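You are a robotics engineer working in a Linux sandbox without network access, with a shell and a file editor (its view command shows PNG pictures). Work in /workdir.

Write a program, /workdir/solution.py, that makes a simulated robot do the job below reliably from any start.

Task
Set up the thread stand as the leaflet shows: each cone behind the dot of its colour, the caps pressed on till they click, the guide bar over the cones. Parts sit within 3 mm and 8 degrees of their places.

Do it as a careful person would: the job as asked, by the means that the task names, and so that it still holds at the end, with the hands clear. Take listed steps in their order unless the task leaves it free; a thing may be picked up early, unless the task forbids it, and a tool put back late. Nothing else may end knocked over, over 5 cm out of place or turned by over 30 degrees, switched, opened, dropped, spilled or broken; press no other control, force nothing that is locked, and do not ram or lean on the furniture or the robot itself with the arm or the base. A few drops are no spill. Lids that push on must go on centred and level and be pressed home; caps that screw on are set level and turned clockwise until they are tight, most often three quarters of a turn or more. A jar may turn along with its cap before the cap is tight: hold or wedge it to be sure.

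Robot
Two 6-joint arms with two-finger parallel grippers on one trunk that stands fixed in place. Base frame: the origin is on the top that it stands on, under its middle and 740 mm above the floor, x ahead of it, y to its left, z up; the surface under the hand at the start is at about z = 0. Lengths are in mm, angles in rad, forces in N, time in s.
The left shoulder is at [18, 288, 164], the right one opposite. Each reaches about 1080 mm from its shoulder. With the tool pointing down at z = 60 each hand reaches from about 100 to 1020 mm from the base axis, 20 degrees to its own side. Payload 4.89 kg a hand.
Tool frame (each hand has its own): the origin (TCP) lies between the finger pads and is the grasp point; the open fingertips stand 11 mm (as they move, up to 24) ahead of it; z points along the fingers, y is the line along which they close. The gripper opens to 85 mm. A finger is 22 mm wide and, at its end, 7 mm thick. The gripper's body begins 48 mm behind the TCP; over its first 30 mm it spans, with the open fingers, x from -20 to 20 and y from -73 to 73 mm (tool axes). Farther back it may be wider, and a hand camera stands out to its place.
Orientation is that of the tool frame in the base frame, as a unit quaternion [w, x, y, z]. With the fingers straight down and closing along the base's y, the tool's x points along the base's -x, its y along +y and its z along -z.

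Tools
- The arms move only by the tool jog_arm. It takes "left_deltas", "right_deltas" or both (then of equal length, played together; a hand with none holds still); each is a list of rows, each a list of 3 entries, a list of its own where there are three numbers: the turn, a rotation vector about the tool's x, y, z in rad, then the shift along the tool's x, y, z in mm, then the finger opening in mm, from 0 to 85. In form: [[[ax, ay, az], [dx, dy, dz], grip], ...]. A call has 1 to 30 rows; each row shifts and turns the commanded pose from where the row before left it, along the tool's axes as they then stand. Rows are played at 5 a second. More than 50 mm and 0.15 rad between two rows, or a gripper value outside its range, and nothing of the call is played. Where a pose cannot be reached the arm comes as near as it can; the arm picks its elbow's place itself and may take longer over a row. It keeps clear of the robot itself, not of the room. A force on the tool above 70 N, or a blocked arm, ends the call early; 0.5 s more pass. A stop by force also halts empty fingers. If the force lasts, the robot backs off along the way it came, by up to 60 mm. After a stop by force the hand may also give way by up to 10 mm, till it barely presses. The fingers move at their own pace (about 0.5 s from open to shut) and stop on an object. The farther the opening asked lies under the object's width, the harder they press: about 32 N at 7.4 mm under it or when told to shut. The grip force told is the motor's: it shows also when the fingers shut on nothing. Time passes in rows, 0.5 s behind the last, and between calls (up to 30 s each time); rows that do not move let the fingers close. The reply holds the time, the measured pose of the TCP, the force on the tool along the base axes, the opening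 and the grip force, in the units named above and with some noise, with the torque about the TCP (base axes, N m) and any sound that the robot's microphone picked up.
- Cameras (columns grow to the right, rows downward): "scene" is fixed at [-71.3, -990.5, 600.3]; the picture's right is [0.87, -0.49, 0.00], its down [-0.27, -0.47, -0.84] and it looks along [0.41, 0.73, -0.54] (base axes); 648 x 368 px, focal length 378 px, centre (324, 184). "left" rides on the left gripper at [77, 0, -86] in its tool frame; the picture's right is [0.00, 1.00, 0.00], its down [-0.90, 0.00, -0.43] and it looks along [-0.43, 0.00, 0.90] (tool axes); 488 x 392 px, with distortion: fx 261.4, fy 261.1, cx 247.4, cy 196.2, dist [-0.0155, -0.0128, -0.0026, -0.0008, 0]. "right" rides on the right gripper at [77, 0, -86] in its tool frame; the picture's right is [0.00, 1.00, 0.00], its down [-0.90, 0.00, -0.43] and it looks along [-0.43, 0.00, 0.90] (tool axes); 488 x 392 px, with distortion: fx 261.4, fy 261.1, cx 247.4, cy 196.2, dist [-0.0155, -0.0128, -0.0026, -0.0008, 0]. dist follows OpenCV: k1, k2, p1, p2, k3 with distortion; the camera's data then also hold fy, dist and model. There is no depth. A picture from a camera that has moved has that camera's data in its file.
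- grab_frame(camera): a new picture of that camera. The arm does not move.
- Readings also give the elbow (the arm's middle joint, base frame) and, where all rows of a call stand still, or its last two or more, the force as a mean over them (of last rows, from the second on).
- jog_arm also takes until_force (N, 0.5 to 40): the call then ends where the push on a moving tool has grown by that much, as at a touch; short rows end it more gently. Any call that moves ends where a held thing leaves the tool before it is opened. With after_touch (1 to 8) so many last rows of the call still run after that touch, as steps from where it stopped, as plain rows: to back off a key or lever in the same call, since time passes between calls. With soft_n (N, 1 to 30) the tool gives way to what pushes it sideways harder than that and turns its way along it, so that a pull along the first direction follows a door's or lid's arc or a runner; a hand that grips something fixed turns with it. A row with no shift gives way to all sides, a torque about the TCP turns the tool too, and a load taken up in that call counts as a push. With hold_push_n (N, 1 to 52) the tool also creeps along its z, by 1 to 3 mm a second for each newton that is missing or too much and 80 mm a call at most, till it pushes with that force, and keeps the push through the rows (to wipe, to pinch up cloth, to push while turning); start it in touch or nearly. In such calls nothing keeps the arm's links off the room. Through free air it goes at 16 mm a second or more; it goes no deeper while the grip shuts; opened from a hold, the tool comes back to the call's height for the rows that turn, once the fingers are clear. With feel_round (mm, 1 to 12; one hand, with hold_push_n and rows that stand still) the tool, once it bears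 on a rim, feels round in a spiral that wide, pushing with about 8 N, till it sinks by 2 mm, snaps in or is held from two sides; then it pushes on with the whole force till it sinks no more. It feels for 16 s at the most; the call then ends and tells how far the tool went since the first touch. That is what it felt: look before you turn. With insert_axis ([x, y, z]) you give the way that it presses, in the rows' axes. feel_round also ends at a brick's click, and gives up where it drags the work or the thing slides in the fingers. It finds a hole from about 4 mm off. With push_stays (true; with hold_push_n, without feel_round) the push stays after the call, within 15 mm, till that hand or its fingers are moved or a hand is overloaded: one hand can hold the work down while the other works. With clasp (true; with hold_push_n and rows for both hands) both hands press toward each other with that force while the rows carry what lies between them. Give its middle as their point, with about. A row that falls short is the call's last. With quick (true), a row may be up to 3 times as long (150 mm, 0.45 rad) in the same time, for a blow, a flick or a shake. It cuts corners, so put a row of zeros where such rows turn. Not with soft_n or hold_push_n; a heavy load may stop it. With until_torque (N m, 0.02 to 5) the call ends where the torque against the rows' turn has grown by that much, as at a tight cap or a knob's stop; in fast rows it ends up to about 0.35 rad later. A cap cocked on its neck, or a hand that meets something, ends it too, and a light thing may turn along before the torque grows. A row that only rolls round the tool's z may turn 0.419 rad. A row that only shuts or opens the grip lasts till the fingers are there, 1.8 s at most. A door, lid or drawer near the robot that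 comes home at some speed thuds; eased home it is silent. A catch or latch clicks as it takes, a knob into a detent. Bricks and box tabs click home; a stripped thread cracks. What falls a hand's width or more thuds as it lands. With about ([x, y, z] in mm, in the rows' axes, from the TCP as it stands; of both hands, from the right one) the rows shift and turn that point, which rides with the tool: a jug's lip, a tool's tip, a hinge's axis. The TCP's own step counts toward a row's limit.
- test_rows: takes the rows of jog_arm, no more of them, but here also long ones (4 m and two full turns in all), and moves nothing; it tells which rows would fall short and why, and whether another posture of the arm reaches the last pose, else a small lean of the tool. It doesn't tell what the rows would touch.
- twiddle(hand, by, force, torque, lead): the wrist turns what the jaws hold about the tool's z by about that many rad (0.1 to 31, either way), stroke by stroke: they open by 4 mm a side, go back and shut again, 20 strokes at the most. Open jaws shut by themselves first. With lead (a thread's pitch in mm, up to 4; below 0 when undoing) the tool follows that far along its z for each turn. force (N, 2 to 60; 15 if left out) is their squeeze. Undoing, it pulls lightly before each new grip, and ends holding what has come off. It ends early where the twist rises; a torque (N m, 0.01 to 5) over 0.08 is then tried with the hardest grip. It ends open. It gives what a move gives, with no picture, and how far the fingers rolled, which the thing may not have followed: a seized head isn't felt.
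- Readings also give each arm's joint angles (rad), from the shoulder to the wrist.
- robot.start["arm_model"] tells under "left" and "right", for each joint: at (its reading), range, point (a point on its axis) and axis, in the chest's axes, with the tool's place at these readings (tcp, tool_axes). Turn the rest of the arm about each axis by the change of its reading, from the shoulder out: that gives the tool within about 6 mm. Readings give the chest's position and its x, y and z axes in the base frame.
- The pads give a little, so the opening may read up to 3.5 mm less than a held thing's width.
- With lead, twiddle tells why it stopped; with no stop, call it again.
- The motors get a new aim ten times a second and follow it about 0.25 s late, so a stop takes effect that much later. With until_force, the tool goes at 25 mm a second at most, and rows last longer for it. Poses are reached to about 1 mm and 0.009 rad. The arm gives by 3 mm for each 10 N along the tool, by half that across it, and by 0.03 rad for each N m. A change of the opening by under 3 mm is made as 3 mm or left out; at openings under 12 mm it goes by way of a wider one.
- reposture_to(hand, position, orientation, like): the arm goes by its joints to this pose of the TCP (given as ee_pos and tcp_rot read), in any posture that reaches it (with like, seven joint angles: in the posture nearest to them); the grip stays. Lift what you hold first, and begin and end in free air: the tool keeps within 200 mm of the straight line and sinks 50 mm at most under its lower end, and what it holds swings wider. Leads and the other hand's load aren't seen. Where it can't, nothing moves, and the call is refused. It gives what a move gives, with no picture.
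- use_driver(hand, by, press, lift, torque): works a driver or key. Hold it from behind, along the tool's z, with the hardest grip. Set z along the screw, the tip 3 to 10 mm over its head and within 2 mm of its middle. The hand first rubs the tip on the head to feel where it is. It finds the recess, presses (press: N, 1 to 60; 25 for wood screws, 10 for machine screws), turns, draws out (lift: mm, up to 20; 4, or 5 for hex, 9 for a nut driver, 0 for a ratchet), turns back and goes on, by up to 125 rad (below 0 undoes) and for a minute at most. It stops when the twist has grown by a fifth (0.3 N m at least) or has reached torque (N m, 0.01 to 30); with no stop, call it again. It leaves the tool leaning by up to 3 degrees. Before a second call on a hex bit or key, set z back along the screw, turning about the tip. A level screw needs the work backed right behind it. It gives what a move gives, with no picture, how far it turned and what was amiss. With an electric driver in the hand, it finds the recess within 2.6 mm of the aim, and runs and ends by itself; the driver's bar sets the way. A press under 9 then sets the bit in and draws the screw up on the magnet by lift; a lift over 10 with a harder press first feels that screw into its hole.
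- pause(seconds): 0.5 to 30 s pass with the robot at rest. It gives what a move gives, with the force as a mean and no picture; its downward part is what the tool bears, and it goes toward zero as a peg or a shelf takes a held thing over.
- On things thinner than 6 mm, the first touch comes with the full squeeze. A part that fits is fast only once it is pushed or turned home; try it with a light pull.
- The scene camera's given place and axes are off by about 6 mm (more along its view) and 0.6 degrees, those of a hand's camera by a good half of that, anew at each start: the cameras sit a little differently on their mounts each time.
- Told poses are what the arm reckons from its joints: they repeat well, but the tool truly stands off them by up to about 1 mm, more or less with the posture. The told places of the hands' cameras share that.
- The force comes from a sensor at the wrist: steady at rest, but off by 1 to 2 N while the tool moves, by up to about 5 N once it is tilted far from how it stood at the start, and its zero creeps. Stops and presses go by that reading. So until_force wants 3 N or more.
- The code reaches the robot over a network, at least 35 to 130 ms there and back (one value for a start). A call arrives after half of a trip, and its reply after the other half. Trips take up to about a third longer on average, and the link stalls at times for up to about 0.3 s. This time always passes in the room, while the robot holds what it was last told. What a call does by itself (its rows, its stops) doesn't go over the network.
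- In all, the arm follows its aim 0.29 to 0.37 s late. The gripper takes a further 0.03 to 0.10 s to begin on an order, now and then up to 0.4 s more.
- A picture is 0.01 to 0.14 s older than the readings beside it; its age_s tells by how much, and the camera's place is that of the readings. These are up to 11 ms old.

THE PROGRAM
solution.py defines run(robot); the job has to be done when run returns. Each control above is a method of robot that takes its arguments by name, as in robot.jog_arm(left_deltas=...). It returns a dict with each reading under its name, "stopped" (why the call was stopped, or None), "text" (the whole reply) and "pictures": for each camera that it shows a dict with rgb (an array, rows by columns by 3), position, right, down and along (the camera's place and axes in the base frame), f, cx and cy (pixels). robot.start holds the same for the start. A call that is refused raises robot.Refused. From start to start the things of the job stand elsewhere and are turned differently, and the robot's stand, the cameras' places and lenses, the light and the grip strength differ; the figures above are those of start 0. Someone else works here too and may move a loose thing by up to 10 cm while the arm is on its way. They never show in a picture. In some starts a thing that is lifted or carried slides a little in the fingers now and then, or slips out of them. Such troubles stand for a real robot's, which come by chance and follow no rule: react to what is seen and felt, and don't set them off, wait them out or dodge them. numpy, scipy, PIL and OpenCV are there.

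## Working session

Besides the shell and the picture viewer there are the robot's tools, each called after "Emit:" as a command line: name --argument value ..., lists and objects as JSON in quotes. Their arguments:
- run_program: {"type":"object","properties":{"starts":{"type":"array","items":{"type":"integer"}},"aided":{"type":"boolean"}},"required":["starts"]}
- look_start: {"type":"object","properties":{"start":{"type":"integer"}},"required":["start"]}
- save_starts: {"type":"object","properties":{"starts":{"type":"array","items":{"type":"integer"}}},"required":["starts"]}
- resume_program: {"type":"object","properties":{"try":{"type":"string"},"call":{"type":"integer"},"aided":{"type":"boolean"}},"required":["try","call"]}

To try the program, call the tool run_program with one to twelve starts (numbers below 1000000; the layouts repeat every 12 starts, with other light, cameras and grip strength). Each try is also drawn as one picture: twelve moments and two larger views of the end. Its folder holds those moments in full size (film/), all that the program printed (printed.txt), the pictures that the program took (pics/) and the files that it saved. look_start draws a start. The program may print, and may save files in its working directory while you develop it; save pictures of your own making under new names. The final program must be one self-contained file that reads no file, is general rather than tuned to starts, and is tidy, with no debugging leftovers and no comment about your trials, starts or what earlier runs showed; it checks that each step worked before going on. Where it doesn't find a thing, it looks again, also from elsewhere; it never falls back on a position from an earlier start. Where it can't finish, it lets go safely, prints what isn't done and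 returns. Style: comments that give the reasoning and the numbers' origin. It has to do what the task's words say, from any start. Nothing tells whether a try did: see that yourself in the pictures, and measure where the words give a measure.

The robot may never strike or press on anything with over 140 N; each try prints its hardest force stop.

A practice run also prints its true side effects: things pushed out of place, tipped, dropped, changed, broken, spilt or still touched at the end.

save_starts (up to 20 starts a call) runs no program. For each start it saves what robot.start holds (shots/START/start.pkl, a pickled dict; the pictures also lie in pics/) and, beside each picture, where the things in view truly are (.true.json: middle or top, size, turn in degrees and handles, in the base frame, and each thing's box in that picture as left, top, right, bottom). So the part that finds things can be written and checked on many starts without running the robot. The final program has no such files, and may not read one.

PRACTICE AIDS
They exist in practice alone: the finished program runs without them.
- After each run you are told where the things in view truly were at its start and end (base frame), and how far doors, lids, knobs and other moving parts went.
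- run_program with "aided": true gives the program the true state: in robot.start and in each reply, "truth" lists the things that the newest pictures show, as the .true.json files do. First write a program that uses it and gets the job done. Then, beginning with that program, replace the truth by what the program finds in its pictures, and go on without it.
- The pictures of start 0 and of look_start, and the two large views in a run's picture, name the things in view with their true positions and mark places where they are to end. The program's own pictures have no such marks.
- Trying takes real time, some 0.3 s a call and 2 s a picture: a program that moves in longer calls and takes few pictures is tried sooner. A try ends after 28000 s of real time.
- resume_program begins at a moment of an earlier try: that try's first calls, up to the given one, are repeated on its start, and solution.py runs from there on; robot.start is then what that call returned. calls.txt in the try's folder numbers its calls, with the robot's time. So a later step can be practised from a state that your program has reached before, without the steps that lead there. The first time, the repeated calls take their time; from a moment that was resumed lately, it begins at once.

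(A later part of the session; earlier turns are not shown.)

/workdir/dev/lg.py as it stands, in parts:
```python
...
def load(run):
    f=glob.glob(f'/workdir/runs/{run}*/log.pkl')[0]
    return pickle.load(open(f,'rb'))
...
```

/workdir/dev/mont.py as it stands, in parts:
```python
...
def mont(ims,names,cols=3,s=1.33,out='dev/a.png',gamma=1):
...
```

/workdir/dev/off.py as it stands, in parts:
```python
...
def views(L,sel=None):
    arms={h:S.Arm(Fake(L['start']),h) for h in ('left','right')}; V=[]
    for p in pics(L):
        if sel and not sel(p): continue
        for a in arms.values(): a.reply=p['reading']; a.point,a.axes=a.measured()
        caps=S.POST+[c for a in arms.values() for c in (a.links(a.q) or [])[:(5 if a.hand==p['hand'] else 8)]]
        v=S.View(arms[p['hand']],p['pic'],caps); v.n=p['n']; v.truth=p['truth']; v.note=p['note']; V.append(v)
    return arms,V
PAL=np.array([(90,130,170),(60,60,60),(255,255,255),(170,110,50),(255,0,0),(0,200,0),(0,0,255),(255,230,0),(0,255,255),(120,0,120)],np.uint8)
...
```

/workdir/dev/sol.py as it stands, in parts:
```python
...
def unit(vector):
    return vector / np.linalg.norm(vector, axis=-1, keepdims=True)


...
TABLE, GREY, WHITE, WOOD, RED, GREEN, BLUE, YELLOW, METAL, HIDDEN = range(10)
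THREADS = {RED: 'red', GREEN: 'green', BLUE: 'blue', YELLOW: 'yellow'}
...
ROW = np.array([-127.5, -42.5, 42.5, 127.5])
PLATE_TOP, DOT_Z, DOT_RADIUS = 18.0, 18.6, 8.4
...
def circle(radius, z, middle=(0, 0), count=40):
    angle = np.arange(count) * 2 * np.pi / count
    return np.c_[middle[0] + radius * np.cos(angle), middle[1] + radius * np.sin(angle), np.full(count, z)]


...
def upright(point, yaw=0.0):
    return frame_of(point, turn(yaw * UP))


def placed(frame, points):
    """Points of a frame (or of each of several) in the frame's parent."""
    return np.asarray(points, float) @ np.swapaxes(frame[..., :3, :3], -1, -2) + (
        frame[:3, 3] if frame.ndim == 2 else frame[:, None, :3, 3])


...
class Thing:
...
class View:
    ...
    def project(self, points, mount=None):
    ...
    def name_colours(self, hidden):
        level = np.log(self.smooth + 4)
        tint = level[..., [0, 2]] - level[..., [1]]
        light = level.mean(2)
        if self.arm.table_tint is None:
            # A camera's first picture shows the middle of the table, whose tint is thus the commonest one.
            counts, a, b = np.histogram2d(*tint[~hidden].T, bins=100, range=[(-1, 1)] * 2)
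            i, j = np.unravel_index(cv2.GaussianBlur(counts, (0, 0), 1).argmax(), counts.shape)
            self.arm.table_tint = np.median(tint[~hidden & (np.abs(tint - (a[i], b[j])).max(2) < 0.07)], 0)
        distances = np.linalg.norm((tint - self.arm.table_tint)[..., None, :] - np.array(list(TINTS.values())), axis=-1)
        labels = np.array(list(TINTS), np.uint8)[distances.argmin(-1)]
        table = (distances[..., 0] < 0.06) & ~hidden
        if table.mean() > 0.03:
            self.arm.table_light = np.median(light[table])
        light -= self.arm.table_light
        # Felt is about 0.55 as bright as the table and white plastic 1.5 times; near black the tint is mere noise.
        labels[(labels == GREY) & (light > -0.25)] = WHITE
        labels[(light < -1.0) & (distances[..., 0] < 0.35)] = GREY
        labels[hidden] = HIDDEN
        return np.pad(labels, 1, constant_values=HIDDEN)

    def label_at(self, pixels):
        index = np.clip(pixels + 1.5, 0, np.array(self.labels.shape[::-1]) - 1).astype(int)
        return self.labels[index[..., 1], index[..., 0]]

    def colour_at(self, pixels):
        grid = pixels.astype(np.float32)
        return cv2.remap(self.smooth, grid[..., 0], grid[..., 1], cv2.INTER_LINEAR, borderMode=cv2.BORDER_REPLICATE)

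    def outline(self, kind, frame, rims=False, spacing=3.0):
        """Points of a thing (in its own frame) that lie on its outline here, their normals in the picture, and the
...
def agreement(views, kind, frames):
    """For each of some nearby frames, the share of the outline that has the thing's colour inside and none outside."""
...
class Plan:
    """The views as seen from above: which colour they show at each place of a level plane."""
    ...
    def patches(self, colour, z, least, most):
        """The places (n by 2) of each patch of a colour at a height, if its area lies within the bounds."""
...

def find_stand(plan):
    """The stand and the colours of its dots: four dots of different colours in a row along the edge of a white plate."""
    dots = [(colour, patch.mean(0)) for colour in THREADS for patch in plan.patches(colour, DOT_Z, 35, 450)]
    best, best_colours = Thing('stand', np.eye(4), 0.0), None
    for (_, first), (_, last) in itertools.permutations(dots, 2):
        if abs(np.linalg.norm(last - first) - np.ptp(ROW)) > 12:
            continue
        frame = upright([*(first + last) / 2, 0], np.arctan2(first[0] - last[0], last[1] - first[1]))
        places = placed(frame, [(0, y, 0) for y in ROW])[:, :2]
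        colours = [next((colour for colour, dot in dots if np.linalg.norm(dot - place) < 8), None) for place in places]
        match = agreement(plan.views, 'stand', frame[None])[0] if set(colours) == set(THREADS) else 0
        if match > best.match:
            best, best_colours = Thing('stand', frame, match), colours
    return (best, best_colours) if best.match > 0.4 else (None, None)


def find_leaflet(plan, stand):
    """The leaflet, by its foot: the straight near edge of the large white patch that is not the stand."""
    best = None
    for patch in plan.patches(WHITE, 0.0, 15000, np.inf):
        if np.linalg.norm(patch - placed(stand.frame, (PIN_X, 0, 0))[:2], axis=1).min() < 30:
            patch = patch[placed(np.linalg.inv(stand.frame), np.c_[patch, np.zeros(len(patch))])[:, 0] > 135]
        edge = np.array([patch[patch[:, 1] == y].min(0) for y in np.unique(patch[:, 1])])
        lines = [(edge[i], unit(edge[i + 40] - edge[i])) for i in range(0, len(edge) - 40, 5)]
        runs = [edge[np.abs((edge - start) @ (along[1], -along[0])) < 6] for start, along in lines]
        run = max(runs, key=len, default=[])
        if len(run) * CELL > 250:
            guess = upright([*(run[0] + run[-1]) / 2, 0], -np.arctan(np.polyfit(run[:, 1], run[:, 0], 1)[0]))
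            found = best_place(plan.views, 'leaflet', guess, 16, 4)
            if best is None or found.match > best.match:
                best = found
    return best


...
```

Emit:
run_program --starts '[24,25,26,27,28,29,30,31,32,33,34,35]' --aided true

```text
start 24: the program ran to its end; ended at 86 s after 74 calls; force stops 0; side effects: none; picture: runs/012_start24/film.png
truly, at the start (base frame, mm): thread stand base middle [367.0, -152.0, 74.0], turned -89.0 degrees; felt pad middle [329.0, 262.0, 5.0], turned -35.0 degrees; cone holder middle [168.0, -341.0, 24.0], turned -46.0 degrees; yellow thread cone middle [427.0, -454.0, 53.0], turned -82.0 degrees; felt pad middle [269.0, 72.0, 5.0], turned -94.0 degrees; cone holder middle [209.0, -501.0, 24.0], turned 82.0 degrees; green thread cone middle [433.0, 91.0, 53.0], turned -98.0 degrees; felt pad middle [520.0, 9.0, 5.0], turned -113.0 degrees; cone holder middle [518.0, -214.0, 24.0], turned 158.0 degrees; red thread cone middle [485.0, -336.0, 53.0], turned -86.0 degrees; felt pad middle [282.0, 380.0, 5.0], turned -13.0 degrees; cone holder middle [234.0, -661.0, 24.0], turned -59.0 degrees; blue thread cone middle [509.0, 205.0, 53.0], turned 41.0 degrees; square mast middle [557.0, -550.0, 111.0], turned -121.0 degrees; thread guide bar middle [197.0, -147.0, 13.0], turned -78.0 degrees; spool cap middle [339.0, 182.0, 8.0], turned -88.0 degrees
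truly, at the end (base frame, mm): thread stand base middle [367.0, -152.0, 74.0], turned -89.0 degrees; felt pad middle [329.0, 262.0, 5.0], turned -35.0 degrees; cone holder middle [168.0, -341.0, 24.0], turned -46.0 degrees; yellow thread cone middle [427.0, -454.0, 53.0], turned -82.0 degrees; felt pad middle [269.0, 72.0, 5.0], turned -94.0 degrees; cone holder middle [209.0, -501.0, 24.0], turned 82.0 degrees; green thread cone middle [433.0, 91.0, 53.0], turned -98.0 degrees; felt pad middle [520.0, 9.0, 5.0], turned -113.0 degrees; cone holder middle [518.0, -214.0, 24.0], turned 158.0 degrees; red thread cone middle [485.0, -336.0, 53.0], turned -86.0 degrees; cone holder middle [234.0, -661.0, 24.0], turned -59.0 degrees; blue thread cone middle [509.0, 205.0, 53.0], turned 41.0 degrees; square mast middle [557.0, -550.0, 111.0], turned -121.0 degrees; thread guide bar middle [197.0, -147.0, 13.0], turned -78.0 degrees; spool cap middle [339.0, 182.0, 8.0], turned -88.0 degrees; spool cap middle [341.0, -485.0, 8.0], turned 39.0 degrees
cpu 0

start 25: the program ran to its end; ended at 86 s after 74 calls; force stops 0; side effects: none; picture: runs/012_start25/film.png
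truly, at the start (base frame, mm): thread stand base middle [356.0, 100.0, 74.0], turned -91.0 degrees; felt pad middle [253.0, 482.0, 5.0], turned -179.0 degrees; cone holder middle [306.0, -405.0, 24.0], turned 149.0 degrees; yellow thread cone middle [418.0, -219.0, 53.0], turned -114.0 degrees; felt pad middle [351.0, 496.0, 5.0], turned 3.0 degrees; cone holder middle [113.0, 1.0, 24.0], turned -65.0 degrees; green thread cone middle [469.0, 330.0, 53.0], turned -4.0 degrees; felt pad middle [511.0, 243.0, 5.0], turned -28.0 degrees; cone holder middle [246.0, -249.0, 24.0], turned -95.0 degrees; red thread cone middle [487.0, -25.0, 53.0], turned -170.0 degrees; cone holder middle [148.0, -109.0, 24.0], turned -95.0 degrees; blue thread cone middle [478.0, 434.0, 53.0], turned -143.0 degrees; square mast middle [355.0, -318.0, 111.0], turned -99.0 degrees; thread guide bar middle [222.0, 139.0, 13.0], turned 91.0 degrees; spool cap middle [258.0, 359.0, 8.0], turned -124.0 degrees; spool cap middle [331.0, -221.0, 8.0], turned -125.0 degrees
truly, at the end (base frame, mm): thread stand base middle [356.0, 100.0, 74.0], turned -91.0 degrees; cone holder middle [306.0, -405.0, 24.0], turned 149.0 degrees; yellow thread cone middle [418.0, -219.0, 53.0], turned -114.0 degrees; felt pad middle [351.0, 496.0, 5.0], turned 3.0 degrees; cone holder middle [113.0, 1.0, 24.0], turned -65.0 degrees; green thread cone middle [469.0, 330.0, 53.0], turned -4.0 degrees; felt pad middle [511.0, 243.0, 5.0], turned -28.0 degrees; cone holder middle [246.0, -249.0, 24.0], turned -95.0 degrees; red thread cone middle [487.0, -25.0, 53.0], turned -170.0 degrees; cone holder middle [148.0, -109.0, 24.0], turned -95.0 degrees; blue thread cone middle [478.0, 434.0, 53.0], turned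 -143.0 degrees; square mast middle [355.0, -318.0, 111.0], turned -99.0 degrees; thread guide bar middle [222.0, 139.0, 13.0], turned 91.0 degrees; spool cap middle [258.0, 359.0, 8.0], turned -124.0 degrees; spool cap middle [331.0, -221.0, 8.0], turned -125.0 degrees; spool cap middle [376.0, 346.0, 8.0], turned -89.0 degrees
cpu 0

start 26: the program ran to its end; ended at 86 s after 74 calls; force stops 0; side effects: none; picture: runs/012_start26/film.png
truly, at the start (base frame, mm): thread stand base middle [385.0, -101.0, 74.0], turned -97.0 degrees; felt pad middle [339.0, 287.0, 5.0], turned -4.0 degrees; cone holder middle [128.0, -557.0, 24.0], turned -135.0 degrees; yellow thread cone middle [524.0, -378.0, 53.0], turned -74.0 degrees; felt pad middle [545.0, 342.0, 5.0], turned 83.0 degrees; cone holder middle [382.0, -600.0, 24.0], turned 108.0 degrees; green thread cone middle [501.0, 139.0, 53.0], turned -80.0 degrees; felt pad middle [216.0, 361.0, 5.0], turned -27.0 degrees; cone holder middle [157.0, -282.0, 24.0], turned 22.0 degrees; red thread cone middle [425.0, -373.0, 53.0], turned -80.0 degrees; felt pad middle [130.0, 170.0, 5.0], turned 11.0 degrees; cone holder middle [568.0, -470.0, 24.0], turned 87.0 degrees; blue thread cone middle [479.0, 239.0, 53.0], turned -146.0 degrees; square mast middle [395.0, -510.0, 111.0], turned -98.0 degrees; thread guide bar middle [233.0, -58.0, 13.0], turned -92.0 degrees; spool cap middle [251.0, 174.0, 8.0], turned -109.0 degrees
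truly, at the end (base frame, mm): thread stand base middle [385.0, -101.0, 74.0], turned -97.0 degrees; felt pad middle [339.0, 287.0, 5.0], turned -4.0 degrees; cone holder middle [128.0, -557.0, 24.0], turned -135.0 degrees; yellow thread cone middle [524.0, -378.0, 53.0], turned -74.0 degrees; felt pad middle [545.0, 342.0, 5.0], turned 83.0 degrees; cone holder middle [382.0, -600.0, 24.0], turned 108.0 degrees; green thread cone middle [501.0, 139.0, 53.0], turned -80.0 degrees; felt pad middle [216.0, 361.0, 5.0], turned -27.0 degrees; cone holder middle [157.0, -282.0, 24.0], turned 22.0 degrees; red thread cone middle [425.0, -373.0, 53.0], turned -80.0 degrees; cone holder middle [568.0, -470.0, 24.0], turned 87.0 degrees; blue thread cone middle [479.0, 239.0, 53.0], turned -146.0 degrees; square mast middle [395.0, -510.0, 111.0], turned -98.0 degrees; thread guide bar middle [233.0, -58.0, 13.0], turned -92.0 degrees; spool cap middle [251.0, 174.0, 8.0], turned -109.0 degrees; spool cap middle [210.0, -389.0, 8.0], turned -125.0 degrees
cpu 0

start 27: the program ran to its end; ended at 90 s after 74 calls; force stops 0; side effects: none; picture: runs/012_start27/film.png
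truly, at the start (base frame, mm): thread stand base middle [390.0, 21.0, 74.0], turned -88.0 degrees; felt pad middle [194.0, 419.0, 5.0], turned -10.0 degrees; cone holder middle [408.0, -201.0, 24.0], turned 84.0 degrees; yellow thread cone middle [413.0, -355.0, 53.0], turned -119.0 degrees; felt pad middle [335.0, 412.0, 5.0], turned 12.0 degrees; cone holder middle [449.0, -558.0, 24.0], turned 130.0 degrees; green thread cone middle [429.0, 252.0, 53.0], turned -160.0 degrees; felt pad middle [511.0, 80.0, 5.0], turned 2.0 degrees; cone holder middle [278.0, -373.0, 24.0], turned -165.0 degrees; red thread cone middle [510.0, -222.0, 53.0], turned -74.0 degrees; felt pad middle [159.0, 237.0, 5.0], turned 75.0 degrees; cone holder middle [390.0, -480.0, 24.0], turned 33.0 degrees; blue thread cone middle [545.0, 322.0, 53.0], turned -123.0 degrees; square mast middle [526.0, -400.0, 111.0], turned -122.0 degrees; thread guide bar middle [218.0, -77.0, 13.0], turned -111.0 degrees; spool cap middle [265.0, 264.0, 8.0], turned -71.0 degrees
truly, at the end (base frame, mm): thread stand base middle [390.0, 21.0, 74.0], turned -88.0 degrees; felt pad middle [194.0, 419.0, 5.0], turned -10.0 degrees; cone holder middle [408.0, -201.0, 24.0], turned 84.0 degrees; yellow thread cone middle [413.0, -355.0, 53.0], turned -119.0 degrees; felt pad middle [335.0, 412.0, 5.0], turned 12.0 degrees; cone holder middle [449.0, -558.0, 24.0], turned 130.0 degrees; green thread cone middle [429.0, 252.0, 53.0], turned -160.0 degrees; felt pad middle [511.0, 80.0, 5.0], turned 2.0 degrees; cone holder middle [278.0, -373.0, 24.0], turned -165.0 degrees; red thread cone middle [510.0, -222.0, 53.0], turned -74.0 degrees; felt pad middle [159.0, 237.0, 5.0], turned 75.0 degrees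; cone holder middle [390.0, -480.0, 24.0], turned 33.0 degrees; blue thread cone middle [545.0, 322.0, 53.0], turned -123.0 degrees; square mast middle [526.0, -400.0, 111.0], turned -122.0 degrees; thread guide bar middle [218.0, -77.0, 13.0], turned -111.0 degrees; spool cap middle [265.0, 264.0, 8.0], turned -71.0 degrees
cpu 0

start 28: the program ran to its end; ended at 85 s after 74 calls; force stops 0; side effects: none; picture: runs/012_start28/film.png
truly, at the start (base frame, mm): thread stand base middle [379.0, -84.0, 74.0], turned -85.0 degrees; felt pad middle [402.0, 323.0, 5.0], turned 38.0 degrees; yellow thread cone middle [505.0, -403.0, 53.0], turned -96.0 degrees; felt pad middle [219.0, 363.0, 5.0], turned 121.0 degrees; cone holder middle [305.0, -543.0, 24.0], turned 90.0 degrees; green thread cone middle [431.0, 144.0, 53.0], turned -91.0 degrees; cone holder middle [219.0, -437.0, 24.0], turned -153.0 degrees; red thread cone middle [402.0, -352.0, 53.0], turned -87.0 degrees; felt pad middle [195.0, 128.0, 5.0], turned -126.0 degrees; cone holder middle [149.0, -223.0, 24.0], turned -60.0 degrees; blue thread cone middle [453.0, 227.0, 53.0], turned -117.0 degrees; square mast middle [549.0, -515.0, 111.0], turned -59.0 degrees; thread guide bar middle [245.0, -100.0, 13.0], turned -90.0 degrees; spool cap middle [323.0, 206.0, 8.0], turned -91.0 degrees; spool cap middle [216.0, -367.0, 8.0], turned -84.0 degrees; spool cap middle [329.0, 143.0, 8.0], turned -16.0 degrees
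truly, at the end (base frame, mm): thread stand base middle [379.0, -84.0, 74.0], turned -85.0 degrees; felt pad middle [402.0, 323.0, 5.0], turned 38.0 degrees; cone holder middle [102.0, -134.0, 24.0], turned 2.0 degrees; yellow thread cone middle [505.0, -403.0, 53.0], turned -96.0 degrees; felt pad middle [219.0, 363.0, 5.0], turned 121.0 degrees; cone holder middle [305.0, -543.0, 24.0], turned 90.0 degrees; green thread cone middle [431.0, 144.0, 53.0], turned -91.0 degrees; felt pad middle [130.0, -16.0, 5.0], turned 55.0 degrees; cone holder middle [219.0, -437.0, 24.0], turned -153.0 degrees; red thread cone middle [402.0, -352.0, 53.0], turned -87.0 degrees; felt pad middle [195.0, 128.0, 5.0], turned -126.0 degrees; cone holder middle [149.0, -223.0, 24.0], turned -60.0 degrees; blue thread cone middle [453.0, 227.0, 53.0], turned -117.0 degrees; square mast middle [549.0, -515.0, 111.0], turned -59.0 degrees; thread guide bar middle [245.0, -100.0, 13.0], turned -90.0 degrees; spool cap middle [323.0, 206.0, 8.0], turned -91.0 degrees
cpu 0

start 29: the program ran to its end; ended at 88 s after 74 calls; force stops 0; side effects: none; picture: runs/012_start29/film.png
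truly, at the start (base frame, mm): thread stand base middle [420.0, 6.0, 74.0], turned -83.0 degrees; felt pad middle [122.0, 147.0, 5.0], turned 133.0 degrees; cone holder middle [244.0, -234.0, 24.0], turned 10.0 degrees; yellow thread cone middle [414.0, -315.0, 53.0], turned -95.0 degrees; felt pad middle [209.0, 428.0, 5.0], turned -164.0 degrees; cone holder middle [568.0, -337.0, 24.0], turned 134.0 degrees; green thread cone middle [518.0, 266.0, 53.0], turned -72.0 degrees; felt pad middle [122.0, 3.0, 5.0], turned -97.0 degrees; red thread cone middle [493.0, -226.0, 53.0], turned -10.0 degrees; felt pad middle [362.0, 475.0, 5.0], turned -15.0 degrees; cone holder middle [182.0, -352.0, 24.0], turned -81.0 degrees; blue thread cone middle [426.0, 304.0, 53.0], turned -54.0 degrees; square mast middle [452.0, -405.0, 111.0], turned -106.0 degrees; thread guide bar middle [256.0, 26.0, 13.0], turned -90.0 degrees; spool cap middle [328.0, 365.0, 8.0], turned -77.0 degrees; spool cap middle [339.0, -348.0, 8.0], turned 43.0 degrees
truly, at the end (base frame, mm): thread stand base middle [420.0, 6.0, 74.0], turned -83.0 degrees; felt pad middle [122.0, 147.0, 5.0], turned 133.0 degrees; cone holder middle [244.0, -234.0, 24.0], turned 10.0 degrees; yellow thread cone middle [414.0, -315.0, 53.0], turned -95.0 degrees; cone holder middle [568.0, -337.0, 24.0], turned 134.0 degrees; green thread cone middle [518.0, 266.0, 53.0], turned -72.0 degrees; red thread cone middle [493.0, -226.0, 53.0], turned -10.0 degrees; felt pad middle [362.0, 475.0, 5.0], turned -15.0 degrees; cone holder middle [182.0, -352.0, 24.0], turned -81.0 degrees; blue thread cone middle [426.0, 304.0, 53.0], turned -54.0 degrees; square mast middle [452.0, -405.0, 111.0], turned -106.0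 degrees; thread guide bar middle [256.0, 26.0, 13.0], turned -90.0 degrees; spool cap middle [328.0, 365.0, 8.0], turned -77.0 degrees; spool cap middle [339.0, -348.0, 8.0], turned 43.0 degrees; spool cap middle [303.0, 247.0, 8.0], turned -95.0 degrees; spool cap middle [221.0, -172.0, 8.0], turned -91.0 degrees
cpu 0

start 30: the program ran to its end; ended at 90 s after 74 calls; force stops 0; side effects: none; picture: runs/012_start30/film.png
truly, at the start (base frame, mm): thread stand base middle [330.0, -50.0, 74.0], turned -90.0 degrees; cone holder middle [210.0, -323.0, 24.0], turned 38.0 degrees; yellow thread cone middle [493.0, -356.0, 53.0], turned -93.0 degrees; felt pad middle [493.0, 270.0, 5.0], turned -90.0 degrees; cone holder middle [439.0, -78.0, 24.0], turned -1.0 degrees; green thread cone middle [474.0, 65.0, 53.0], turned 0.0 degrees; felt pad middle [128.0, 210.0, 5.0], turned 166.0 degrees; cone holder middle [120.0, -255.0, 24.0], turned 85.0 degrees; red thread cone middle [390.0, -315.0, 53.0], turned -105.0 degrees; felt pad middle [193.0, 332.0, 5.0], turned 30.0 degrees; cone holder middle [218.0, -469.0, 24.0], turned 24.0 degrees; blue thread cone middle [367.0, 276.0, 53.0], turned -96.0 degrees; square mast middle [370.0, -471.0, 111.0], turned -101.0 degrees; thread guide bar middle [160.0, -34.0, 13.0], turned -91.0 degrees; spool cap middle [286.0, 271.0, 8.0], turned -107.0 degrees; spool cap middle [288.0, -358.0, 8.0], turned -106.0 degrees
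truly, at the end (base frame, mm): thread stand base middle [330.0, -50.0, 74.0], turned -90.0 degrees; felt pad middle [26.0, 265.0, 5.0], turned -137.0 degrees; cone holder middle [210.0, -323.0, 24.0], turned 38.0 degrees; yellow thread cone middle [493.0, -356.0, 53.0], turned -93.0 degrees; felt pad middle [493.0, 270.0, 5.0], turned -90.0 degrees; cone holder middle [439.0, -78.0, 24.0], turned -1.0 degrees; green thread cone middle [474.0, 65.0, 53.0], turned 0.0 degrees; felt pad middle [128.0, 210.0, 5.0], turned 166.0 degrees; cone holder middle [120.0, -255.0, 24.0], turned 85.0 degrees; red thread cone middle [390.0, -315.0, 53.0], turned -105.0 degrees; cone holder middle [218.0, -469.0, 24.0], turned 24.0 degrees; blue thread cone middle [367.0, 276.0, 53.0], turned -96.0 degrees; square mast middle [370.0, -471.0, 111.0], turned -101.0 degrees; thread guide bar middle [160.0, -34.0, 13.0], turned -91.0 degrees; spool cap middle [286.0, 271.0, 8.0], turned -107.0 degrees; spool cap middle [288.0, -358.0, 8.0], turned -106.0 degrees
cpu 0

start 31: the program ran to its end; ended at 89 s after 74 calls; force stops 0; side effects: none; picture: runs/012_start31/film.png
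truly, at the start (base frame, mm): thread stand base middle [386.0, -96.0, 74.0], turned -93.0 degrees; felt pad middle [343.0, 265.0, 5.0], turned 10.0 degrees; cone holder middle [187.0, -541.0, 24.0], turned -143.0 degrees; yellow thread cone middle [490.0, -423.0, 53.0], turned -92.0 degrees; felt pad middle [426.0, 390.0, 5.0], turned 5.0 degrees; cone holder middle [355.0, -549.0, 24.0], turned 118.0 degrees; green thread cone middle [485.0, 144.0, 53.0], turned -97.0 degrees; cone holder middle [262.0, -351.0, 24.0], turned -131.0 degrees; red thread cone middle [448.0, -325.0, 53.0], turned -85.0 degrees; felt pad middle [265.0, 86.0, 5.0], turned 100.0 degrees; cone holder middle [137.0, -282.0, 24.0], turned -80.0 degrees; blue thread cone middle [506.0, 237.0, 53.0], turned -103.0 degrees; square mast middle [447.0, -522.0, 111.0], turned -92.0 degrees; thread guide bar middle [228.0, -143.0, 13.0], turned -90.0 degrees; spool cap middle [335.0, -429.0, 8.0], turned -58.0 degrees; spool cap middle [357.0, 182.0, 8.0], turned -86.0 degrees
truly, at the end (base frame, mm): thread stand base middle [386.0, -96.0, 74.0], turned -93.0 degrees; felt pad middle [343.0, 265.0, 5.0], turned 10.0 degrees; cone holder middle [187.0, -541.0, 24.0], turned -143.0 degrees; yellow thread cone middle [490.0, -423.0, 53.0], turned -92.0 degrees; felt pad middle [426.0, 390.0, 5.0], turned 5.0 degrees; cone holder middle [355.0, -549.0, 24.0], turned 118.0 degrees; green thread cone middle [485.0, 144.0, 53.0], turned -97.0 degrees; cone holder middle [262.0, -351.0, 24.0], turned -131.0 degrees; red thread cone middle [448.0, -325.0, 53.0], turned -85.0 degrees; felt pad middle [265.0, 86.0, 5.0], turned 100.0 degrees; cone holder middle [137.0, -282.0, 24.0], turned -80.0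 degrees; blue thread cone middle [506.0, 237.0, 53.0], turned -103.0 degrees; square mast middle [447.0, -522.0, 111.0], turned -92.0 degrees; thread guide bar middle [228.0, -143.0, 13.0], turned -90.0 degrees; spool cap middle [226.0, 188.0, 8.0], turned -112.0 degrees; spool cap middle [335.0, -429.0, 8.0], turned -58.0 degrees
cpu 0

start 32: the program ran to its end; ended at 86 s after 74 calls; force stops 0; side effects: none; picture: runs/012_start32/film.png
truly, at the start (base frame, mm): thread stand base middle [380.0, -100.0, 74.0], turned -90.0 degrees; felt pad middle [174.0, 373.0, 5.0], turned 126.0 degrees; cone holder middle [246.0, -408.0, 24.0], turned 139.0 degrees; yellow thread cone middle [462.0, -423.0, 53.0], turned -81.0 degrees; felt pad middle [500.0, -32.0, 5.0], turned -152.0 degrees; cone holder middle [410.0, -617.0, 24.0], turned -1.0 degrees; green thread cone middle [495.0, 110.0, 53.0], turned -102.0 degrees; felt pad middle [117.0, -12.0, 5.0], turned -18.0 degrees; cone holder middle [112.0, -174.0, 24.0], turned -90.0 degrees; red thread cone middle [403.0, -327.0, 53.0], turned -93.0 degrees; felt pad middle [44.0, 104.0, 5.0], turned -94.0 degrees; cone holder middle [566.0, -271.0, 24.0], turned 172.0 degrees; blue thread cone middle [498.0, 231.0, 53.0], turned -106.0 degrees; square mast middle [369.0, -535.0, 111.0], turned -90.0 degrees; thread guide bar middle [249.0, -16.0, 13.0], turned -87.0 degrees; spool cap middle [405.0, 189.0, 8.0], turned -59.0 degrees
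truly, at the end (base frame, mm): thread stand base middle [380.0, -100.0, 74.0], turned -90.0 degrees; cone holder middle [246.0, -408.0, 24.0], turned 139.0 degrees; yellow thread cone middle [462.0, -423.0, 53.0], turned -81.0 degrees; felt pad middle [500.0, -32.0, 5.0], turned -152.0 degrees; cone holder middle [410.0, -617.0, 24.0], turned -1.0 degrees; green thread cone middle [495.0, 110.0, 53.0], turned -102.0 degrees; felt pad middle [117.0, -12.0, 5.0], turned -18.0 degrees; cone holder middle [112.0, -174.0, 24.0], turned -90.0 degrees; red thread cone middle [403.0, -327.0, 53.0], turned -93.0 degrees; felt pad middle [44.0, 104.0, 5.0], turned -94.0 degrees; cone holder middle [566.0, -271.0, 24.0], turned 172.0 degrees; blue thread cone middle [498.0, 231.0, 53.0], turned -106.0 degrees; square mast middle [369.0, -535.0, 111.0], turned -90.0 degrees; thread guide bar middle [249.0, -16.0, 13.0], turned -87.0 degrees; spool cap middle [405.0, 189.0, 8.0], turned -59.0 degrees; spool cap middle [259.0, -298.0, 8.0], turned 165.0 degrees
cpu 0

start 33: the program ran to its end; ended at 86 s after 74 calls; force stops 0; side effects: none; picture: runs/012_start33/film.png
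truly, at the start (base frame, mm): thread stand base middle [371.0, -3.0, 74.0], turned -90.0 degrees; felt pad middle [248.0, 295.0, 5.0], turned 1.0 degrees; cone holder middle [524.0, -171.0, 24.0], turned -143.0 degrees; yellow thread cone middle [529.0, -285.0, 53.0], turned -65.0 degrees; felt pad middle [241.0, 372.0, 5.0], turned 172.0 degrees; cone holder middle [216.0, -396.0, 24.0], turned 152.0 degrees; green thread cone middle [446.0, 244.0, 53.0], turned 122.0 degrees; cone holder middle [538.0, -405.0, 24.0], turned -124.0 degrees; red thread cone middle [436.0, -236.0, 53.0], turned -79.0 degrees; felt pad middle [245.0, 212.0, 5.0], turned -102.0 degrees; cone holder middle [82.0, -232.0, 24.0], turned 85.0 degrees; blue thread cone middle [438.0, 381.0, 53.0], turned 68.0 degrees; square mast middle [399.0, -469.0, 111.0], turned -75.0 degrees; thread guide bar middle [199.0, -31.0, 13.0], turned -82.0 degrees; spool cap middle [330.0, 332.0, 8.0], turned -123.0 degrees; spool cap middle [320.0, -345.0, 8.0], turned -106.0 degrees
truly, at the end (base frame, mm): thread stand base middle [371.0, -3.0, 74.0], turned -90.0 degrees; felt pad middle [248.0, 295.0, 5.0], turned 1.0 degrees; cone holder middle [524.0, -171.0, 24.0], turned -143.0 degrees; yellow thread cone middle [529.0, -285.0, 53.0], turned -65.0 degrees; felt pad middle [241.0, 372.0, 5.0], turned 172.0 degrees; cone holder middle [216.0, -396.0, 24.0], turned 152.0 degrees; green thread cone middle [446.0, 244.0, 53.0], turned 122.0 degrees; cone holder middle [538.0, -405.0, 24.0], turned -124.0 degrees; red thread cone middle [436.0, -236.0, 53.0], turned -79.0 degrees; felt pad middle [245.0, 212.0, 5.0], turned -102.0 degrees; blue thread cone middle [438.0, 381.0, 53.0], turned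 68.0 degrees; square mast middle [399.0, -469.0, 111.0], turned -75.0 degrees; thread guide bar middle [199.0, -31.0, 13.0], turned -82.0 degrees; spool cap middle [330.0, 332.0, 8.0], turned -123.0 degrees; spool cap middle [320.0, -345.0, 8.0], turned -106.0 degrees; spool cap middle [365.0, 223.0, 8.0], turned -94.0 degrees
cpu 0

start 34: the program ran to its end; ended at 89 s after 74 calls; force stops 0; side effects: none; picture: runs/012_start34/film.png
truly, at the start (base frame, mm): thread stand base middle [338.0, -37.0, 74.0], turned -98.0 degrees; felt pad middle [203.0, 309.0, 5.0], turned 84.0 degrees; cone holder middle [206.0, -573.0, 24.0], turned 105.0 degrees; yellow thread cone middle [393.0, -386.0, 53.0], turned -109.0 degrees; felt pad middle [486.0, 289.0, 5.0], turned -118.0 degrees; cone holder middle [176.0, -357.0, 24.0], turned 95.0 degrees; green thread cone middle [485.0, 175.0, 53.0], turned -107.0 degrees; felt pad middle [431.0, 397.0, 5.0], turned -133.0 degrees; red thread cone middle [362.0, -288.0, 53.0], turned -107.0 degrees; felt pad middle [289.0, 399.0, 5.0], turned 112.0 degrees; cone holder middle [497.0, -453.0, 24.0], turned 0.0 degrees; blue thread cone middle [381.0, 274.0, 53.0], turned -65.0 degrees; square mast middle [331.0, -526.0, 111.0], turned -95.0 degrees; thread guide bar middle [174.0, 3.0, 13.0], turned -96.0 degrees; spool cap middle [279.0, 304.0, 8.0], turned -95.0 degrees; spool cap middle [187.0, -263.0, 8.0], turned -76.0 degrees
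truly, at the end (base frame, mm): thread stand base middle [338.0, -37.0, 74.0], turned -98.0 degrees; felt pad middle [203.0, 309.0, 5.0], turned 84.0 degrees; cone holder middle [206.0, -573.0, 24.0], turned 105.0 degrees; yellow thread cone middle [393.0, -386.0, 53.0], turned -109.0 degrees; felt pad middle [486.0, 289.0, 5.0], turned -118.0 degrees; cone holder middle [176.0, -357.0, 24.0], turned 95.0 degrees; green thread cone middle [485.0, 175.0, 53.0], turned -107.0 degrees; felt pad middle [431.0, 397.0, 5.0], turned -133.0 degrees; red thread cone middle [362.0, -288.0, 53.0], turned -107.0 degrees; felt pad middle [289.0, 399.0, 5.0], turned 112.0 degrees; cone holder middle [497.0, -453.0, 24.0], turned 0.0 degrees; blue thread cone middle [381.0, 274.0, 53.0], turned -65.0 degrees; square mast middle [331.0, -526.0, 111.0], turned -95.0 degrees; thread guide bar middle [174.0, 3.0, 13.0], turned -96.0 degrees; spool cap middle [279.0, 304.0, 8.0], turned -95.0 degrees; spool cap middle [187.0, -263.0, 8.0], turned -76.0 degrees
cpu 0

start 35: the program ran to its end; ended at 84 s after 74 calls; force stops 0; side effects: none; picture: runs/012_start35/film.png
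truly, at the start (base frame, mm): thread stand base middle [406.0, -87.0, 74.0], turned -90.0 degrees; felt pad middle [107.0, 263.0, 5.0], turned -26.0 degrees; cone holder middle [534.0, -222.0, 24.0], turned -67.0 degrees; yellow thread cone middle [460.0, -404.0, 53.0], turned -84.0 degrees; felt pad middle [215.0, 320.0, 5.0], turned 106.0 degrees; cone holder middle [275.0, -226.0, 24.0], turned 51.0 degrees; green thread cone middle [444.0, 143.0, 53.0], turned -81.0 degrees; felt pad middle [299.0, 333.0, 5.0], turned 162.0 degrees; red thread cone middle [409.0, -319.0, 53.0], turned -99.0 degrees; felt pad middle [519.0, 268.0, 5.0], turned 39.0 degrees; cone holder middle [192.0, -545.0, 24.0], turned 21.0 degrees; blue thread cone middle [429.0, 233.0, 53.0], turned -92.0 degrees; square mast middle [566.0, -416.0, 111.0], turned -121.0 degrees; thread guide bar middle [235.0, -5.0, 13.0], turned -101.0 degrees; spool cap middle [262.0, 240.0, 8.0], turned -117.0 degrees; spool cap middle [387.0, -409.0, 8.0], turned -91.0 degrees
truly, at the end (base frame, mm): thread stand base middle [406.0, -87.0, 74.0], turned -90.0 degrees; felt pad middle [107.0, 263.0, 5.0], turned -26.0 degrees; cone holder middle [534.0, -222.0, 24.0], turned -67.0 degrees; yellow thread cone middle [460.0, -404.0, 53.0], turned -84.0 degrees; felt pad middle [215.0, 320.0, 5.0], turned 106.0 degrees; cone holder middle [275.0, -226.0, 24.0], turned 51.0 degrees; green thread cone middle [444.0, 143.0, 53.0], turned -81.0 degrees; felt pad middle [299.0, 333.0, 5.0], turned 162.0 degrees; red thread cone middle [409.0, -319.0, 53.0], turned -99.0 degrees; felt pad middle [519.0, 268.0, 5.0], turned 39.0 degrees; blue thread cone middle [429.0, 233.0, 53.0], turned -92.0 degrees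; square mast middle [566.0, -416.0, 111.0], turned -121.0 degrees; thread guide bar middle [235.0, -5.0, 13.0], turned -101.0 degrees; spool cap middle [262.0, 240.0, 8.0], turned -117.0 degrees; spool cap middle [387.0, -409.0, 8.0], turned -91.0 degrees; spool cap middle [323.0, 185.0, 8.0], turned -82.0 degrees
cpu 0
```

```bash
cd /workdir/dev/src
cat > 40_measure.py <<'E'
# ---------------------------------------------------------------------------------------------------------------
# Measuring: edges to a fraction of a pixel, the stand's dots, and the cameras' true places on their mounts.
# ---------------------------------------------------------------------------------------------------------------

def contrast(view, pixels, normals):
    """How much the colour changes across these pixels, in levels a pixel."""
    ahead, behind = view.colour_at(pixels + 0.75 * normals), view.colour_at(pixels - 0.75 * normals)
    return np.linalg.norm(ahead - behind, axis=-1) / 1.5


def nearest_edges(view, pixels, normals, reach):
    """For each pixel, the way along its normal to the strongest edge within reach, and that edge's contrast."""
    steps = np.arange(-reach - 1, reach + 1.01, 0.25)
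    slope = contrast(view, pixels[:, None] + steps[:, None] * normals[:, None], normals[:, None])
    slope = cv2.GaussianBlur(slope, (5, 1), 1.0)
    peak = slope[:, 2:-2].argmax(1) + 2
    before, top, after = (slope[np.arange(len(peak)), peak + i] for i in (-2, 0, 2))
    way = steps[peak] + 0.25 * np.clip((after - before) / (2 * top - before - after + 1e-6), -1, 1)
    return way, np.where((top >= before) & (top >= after), top, 0)


def dots_in(view, stand, colours, reach):
    """The pixel of each dot that shows whole within `reach` pixels of where it is expected, by its place in the row."""
    found = {}
    for index, colour in enumerate(colours):
        rim = view.project(placed(stand.frame, circle(DOT_RADIUS, DOT_Z, (0, ROW[index]))))
        middle = view.project(placed(stand.frame, (0, ROW[index], DOT_Z)))
        area = cv2.contourArea(rim.astype(np.float32))
        _, _, stats, middles = cv2.connectedComponentsWithStats((view.labels[1:-1, 1:-1] == colour).astype(np.uint8))
        near = [m for m, s in zip(middles[1:], stats[1:, cv2.CC_STAT_AREA])
                if 0.2 < s / area < 1.6 and np.linalg.norm(m - middle) < reach]
        if not near:
            continue
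        shift = min(near, key=lambda m: np.linalg.norm(m - middle)) - middle
        tangents = np.roll(rim, -1, 0) - np.roll(rim, 1, 0)
        normals = unit(tangents[:, ::-1] * [1, -1])
        normals *= np.sign(((rim - middle) * normals).sum())
        model = np.c_[normals, np.ones(len(rim))]       # shift, and swelling by blur
        for _ in range(3):
            way, _ = nearest_edges(view, rim + shift, normals, 2)
            fit = np.linalg.lstsq(model, way, rcond=None)[0]
            shift = shift + fit[:2]
        if np.std(way - model @ fit) < 0.3 and abs(fit[2]) < 1 and np.mean(
                view.label_at(rim + shift + 3.5 * normals) == WHITE) > 0.7:
            found[index] = middle + shift
    return found


def fit_stand(views, stand, colours, reach, calibrate=False):
    """The stand as its dots in these views of one camera place it, or None if they don't show where they should.
    With `calibrate`, the camera's place on its mount is fitted as well."""
    seen = [(view, dots) for view in views if (dots := dots_in(view, stand, colours, reach))]
    if sum(len(dots) for _, dots in seen) < (8 if calibrate else 2):
        return None
    arm = views[0].arm

    def misfit(x):
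        frame = upright(x[:3], x[3])
        pixels = [view.project(placed(frame, (0, ROW[i], DOT_Z)), x[4:] if calibrate else None) - pixel
                  for view, dots in seen for i, pixel in dots.items()]
        # What is known beforehand, weighed against 0.25 pixels: the table's height to 0.7 mm, the stand's turn
        # (of use where only two dots show) to 0.01, and the mount to 3 mm and 0.006.
        known = [x[2] / 0.7, (x[3] - stand.yaw) / 0.01, *(x[4:7] / 3), *(x[7:] / 0.006)]
        return np.r_[np.ravel(pixels), 0.25 * np.array(known)]

    start = np.r_[stand.point, stand.yaw, arm.mount if calibrate else []]
    fit = least_squares(misfit, start, loss='soft_l1', f_scale=0.5, x_scale='jac')
    if np.percentile(np.abs(fit.fun), 90) > 1.2:
        return None
    if calibrate:
        arm.mount = fit.x[4:]
    return Thing('stand', upright(fit.x[:3], fit.x[3]))


def fit_outline(views, kind, frame_at, spread, start=None, reaches=(4, 2, 1.5)):
    """Fits the numbers x of frame_at(x) so that a thing's outline and rims lie on the pictures' edges; `spread` says
    how far each is expected from zero. Returns them and the share of the visible outline that found an edge."""
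    spread = np.asarray(spread, float)
    x, share = np.zeros(len(spread)) if start is None else np.array(start, float), 0.0
    for reach in reaches:
        marks = []
        for view in views:
            points, normals, _ = view.outline(kind, frame_at(x), rims=True, spacing=2)
            pixels = view.project(placed(frame_at(x), points))
            shown = view.label_at(pixels) != HIDDEN
            if shown.any():
                way, strength = nearest_edges(view, pixels[shown], normals[shown], reach)
                edges = pixels[shown] + way[:, None] * normals[shown]
                marks.append((view, points[shown], normals[shown], edges, np.clip((strength - 1.5) / 6, 0, 1)))
        if not marks:
            return x, 0.0
        weights = np.concatenate([mark[4] for mark in marks])

        def misses(x):
            frame = frame_at(x)
            return np.concatenate([((view.project(placed(frame, points)) - edges) * normals).sum(1)
                                   for view, points, normals, edges, _ in marks])

        def misfit(x):
            # Wrong edges count little (Cauchy's loss), and neighbouring ones err alike, so each counts as 1.5 pixels.
            miss = misses(x)
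            return np.r_[weights * np.sign(miss) * 0.6 * np.sqrt(np.log1p((miss / 0.6) ** 2)) / 1.5, x / spread]

        x = least_squares(misfit, x, x_scale=spread, max_nfev=15).x
        share = np.mean((np.abs(misses(x)) < 1) & (weights > 0.1))
    return x, share


E
python3 - <<'E'
p='30_find.py'; s=open(p).read()
a=s.index('def find_stand'); b=s.index('def find_leaflet')
s=s[:a]+'''def find_stand(views):
    """The stand and the colours of its dots: four dots of different colours in a row along the edge of a white plate.
    Each view is searched by itself, as this comes before the cameras are calibrated."""
    best, best_colours = Thing('stand', np.eye(4), 0.0), None
    for view in views:
        plan = Plan([view])
        dots = [(colour, patch.mean(0)) for colour in THREADS for patch in plan.patches(colour, DOT_Z, 35, 450)]
        for (_, first), (_, last) in itertools.permutations(dots, 2):
            if abs(np.linalg.norm(last - first) - np.ptp(ROW)) > 12:
                continue
            frame = upright([*(first + last) / 2, 0], np.arctan2(first[0] - last[0], last[1] - first[1]))
            colours = [next((colour for colour, dot in dots if np.linalg.norm(dot - place[:2]) < 8), None)
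                       for place in placed(frame, [(0, y, 0) for y in ROW])]
            match = agreement([view], 'stand', frame[None])[0] if set(colours) == set(THREADS) else 0
            if match > best.match:
                best, best_colours = Thing('stand', frame, match), colours
    return (best, best_colours) if best.match > 0.4 else (None, None)


'''+s[b:]
open(p,'w').write(s)
p='20_view.py'; s=open(p).read()
s=s.replace("""        labels[(light < -1.0) & (distances[..., 0] < 0.35)] = GREY
""","""        labels[(light < -1.0) & (distances[..., 0] < 0.35)] = GREY
        # In a pixel that is half table and half dark grey, the brighter table sets most of the tint.
        labels[(labels == TABLE) & (light < -0.3) & (distances[..., 1] < 0.16)] = GREY
""")
open(p,'w').write(s)
E
cd /workdir; cat dev/src/*.py > dev/sol.py
cat > dev/t2.py <<'E'
from t1 import *
def prep(run):
    L=load(run); arms,V=views(L); SV=V[:5]+V[11:16]
    st,col=S.find_stand(SV); out=[]
    for h,a in arms.items():
        s1=S.fit_stand([v for v in SV if v.arm is a],st,col,20,True); m1=a.mount.copy()
        W=[v for v in V if v.arm is a]
        s2=S.fit_stand(W,s1,col,8,True)
        nd=[len(S.dots_in(v,s2,col,5)) for v in W]
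        each=np.array([S.fit_stand([v],s2,col,5).point-s2.point for v in W[5:]])
        out.append(f'{h[0]} {"".join(map(str,nd))} m1 {m1[:3]} {m1[3:]*1000} m2 {a.mount[:3]} {a.mount[3:]*1000} st {s2.point} {np.degrees(s2.yaw):.2f} sd {each.std(0)}')
        a.m2=a.mount; a.mount=m1
    return L,arms,V,SV,s1,col,out
if __name__=='__main__':
    for run in sys.argv[1:]:
        print(*prep(run)[-1],sep='\n')
E
python3 dev/t2.py 012_start{24..35}
```

```text
Traceback (most recent call last):
  File "/workdir/dev/t2.py", line 16, in <module>
    print(*prep(run)[-1],sep='\n')
           ~~~~^^^^^
  File "/workdir/dev/t2.py", line 8, in prep
    s2=S.fit_stand(W,s1,col,8,True)
  File "/workdir/dev/sol.py", line 622, in fit_stand
    seen = [(view, dots) for view in views if (dots := dots_in(view, stand, colours, reach))]
                                                       ~~~~~~~^^^^^^^^^^^^^^^^^^^^^^^^^^^^^
  File "/workdir/dev/sol.py", line 596, in dots_in
    rim = view.project(placed(stand.frame, circle(DOT_RADIUS, DOT_Z, (0, ROW[index]))))
                              ^^^^^^^^^^^
AttributeError: 'NoneType' object has no attribute 'frame'
```

```bash
cd /workdir; cat > dev/t3.py <<'E'
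from t1 import *
L=load(sys.argv[1]); arms,V=views(L); SV=V[:5]+V[11:16]
st,col=S.find_stand(SV); print(st.point,st.match,col)
for v in V[:11]:
    print(v.n,{k:(p-v.project(S.placed(st.frame,(0,S.ROW[k],18.6)))).round(1) for k,p in S.dots_in(v,st,col,20).items()})
v=V[0]; stand=st
for index,colour in enumerate(col):
        rim = v.project(S.placed(stand.frame, S.circle(8.4, 18.6, (0, S.ROW[index])))); middle=rim.mean(0)
        normals=S.unit(rim-middle); model = np.c_[normals, np.ones(len(rim))]; shift=0
        for _ in range(3):
            way, s = S.nearest_edges(v, rim + shift, normals, 2)
            fit = np.linalg.lstsq(model, way, rcond=None)[0]
            shift = shift + fit[:2]
        print(fit,np.std(way-model@fit),way[:12],s[:4],np.mean(v.label_at(rim + shift + 3.5 * normals) == S.WHITE))
E
python3 dev/t3.py 012_start24
```

```text
[ 312.27 -155.7     0.  ] 0.9632352941176471 [6, 4, 5, 7]
7 {0: array([0.1, 0.1]), 1: array([0.3, 0. ]), 2: array([ 0.4, -0.1])}
10 {1: array([ 1.2, -0.5]), 2: array([ 1.1, -0.7])}
13 {2: array([ 0.1, -0.9])}
16 {}
19 {}
22 {0: array([1.3, 0.5]), 1: array([1.2, 0.3]), 2: array([1.1, 0.1])}
25 {0: array([-1.5,  1.8]), 1: array([-1.4,  1.5]), 2: array([-1.1,  1.2])}
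28 {0: array([ 1.9, -0.9]), 1: array([ 2. , -1.2]), 2: array([ 2.1, -1.6]), 3: array([ 2.4, -2.2])}
31 {0: array([0.6, 1.1]), 1: array([0.8, 0.9]), 2: array([1.1, 0.7])}
34 {0: array([1.6, 2.1]), 1: array([1.6, 1.9]), 2: array([1.8, 1.5]), 3: array([2. , 1.3])}
37 {0: array([0.9, 1.2]), 1: array([1.2, 0.9]), 2: array([1.5, 0.7]), 3: array([1.9, 0.5])}
[ 0.   -0.   -0.44] 0.09796452454189325 [-0.48 -0.42 -0.51 -0.43 -0.5  -0.5  -0.42 -0.44 -0.32 -0.39 -0.33 -0.37] [48.4  48.85 48.39 49.31] 0.95
[-0.    0.   -0.49] 0.0960941952722949 [-0.56 -0.61 -0.57 -0.65 -0.64 -0.56 -0.56 -0.63 -0.47 -0.54 -0.4  -0.35] [47.15 47.94 47.58 47.77] 1.0
[-0.01  0.   -0.47] 0.06049770791314629 [-0.52 -0.52 -0.51 -0.51 -0.5  -0.41 -0.46 -0.47 -0.46 -0.46 -0.46 -0.38] [52.03 52.86 51.04 52.16] 1.0
[ 0.09 -0.19  0.22] 1.193605426771757 [ 0.81  0.76  0.8   0.7   0.65  0.38  0.14  0.03 -0.28 -0.49 -0.65 -0.81] [30.78 31.31 31.48 31.31] 0.825
```

```bash
cd /workdir; cat > dev/t3.py <<'E'
from t1 import *
L=load(sys.argv[1]); arms,V=views(L); SV=V[:5]+V[11:16]
st,col=S.find_stand(SV); print(st.point,st.match,col)
ims=[]
for v in V[:3]+V[11:14]+V[-2:]:
    print(v.n,{k:(p-v.project(S.placed(st.frame,(0,S.ROW[k],18.6)))).round(1) for k,p in S.dots_in(v,st,col,20).items()})
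    row=[]
    for k in range(4):
        u=v.project(S.placed(st.frame,(0,S.ROW[k],18.6))).round().astype(int)
        f=lambda im:cv2.getRectSubPix(im,(30,30),(float(u[0]),float(u[1])))
        row+=[f(v.rgb.astype(np.uint8)),f(PAL[v.labels[1:-1,1:-1]])]
    ims.append(np.hstack(row))
mont([np.vstack(ims)],[''],1,4,'/workdir/dev/a.png')
E
python3 dev/t3.py 012_start24
```

```text
[ 312.27 -155.7     0.  ] 0.9632352941176471 [6, 4, 5, 7]
7 {0: array([0.1, 0.1]), 1: array([0.3, 0. ]), 2: array([ 0.4, -0.1])}
10 {1: array([ 1.2, -0.5]), 2: array([ 1.1, -0.7])}
13 {2: array([ 0.1, -0.9])}
42 {0: array([1.2, 2.4]), 1: array([1.1, 2.1]), 2: array([0.9, 1.8])}
45 {0: array([1. , 3.6]), 1: array([0.6, 3.1]), 2: array([0.4, 2.6])}
48 {0: array([0.2, 2.5]), 1: array([0.3, 2.1]), 2: array([0.2, 1.7])}
69 {0: array([3.3, 5.1]), 1: array([2.4, 4.4]), 2: array([1.7, 3.7]), 3: array([1., 3.])}
72 {0: array([1.9, 4.3]), 1: array([1.6, 3.7]), 2: array([1.4, 3. ]), 3: array([1.1, 2.4])}
```

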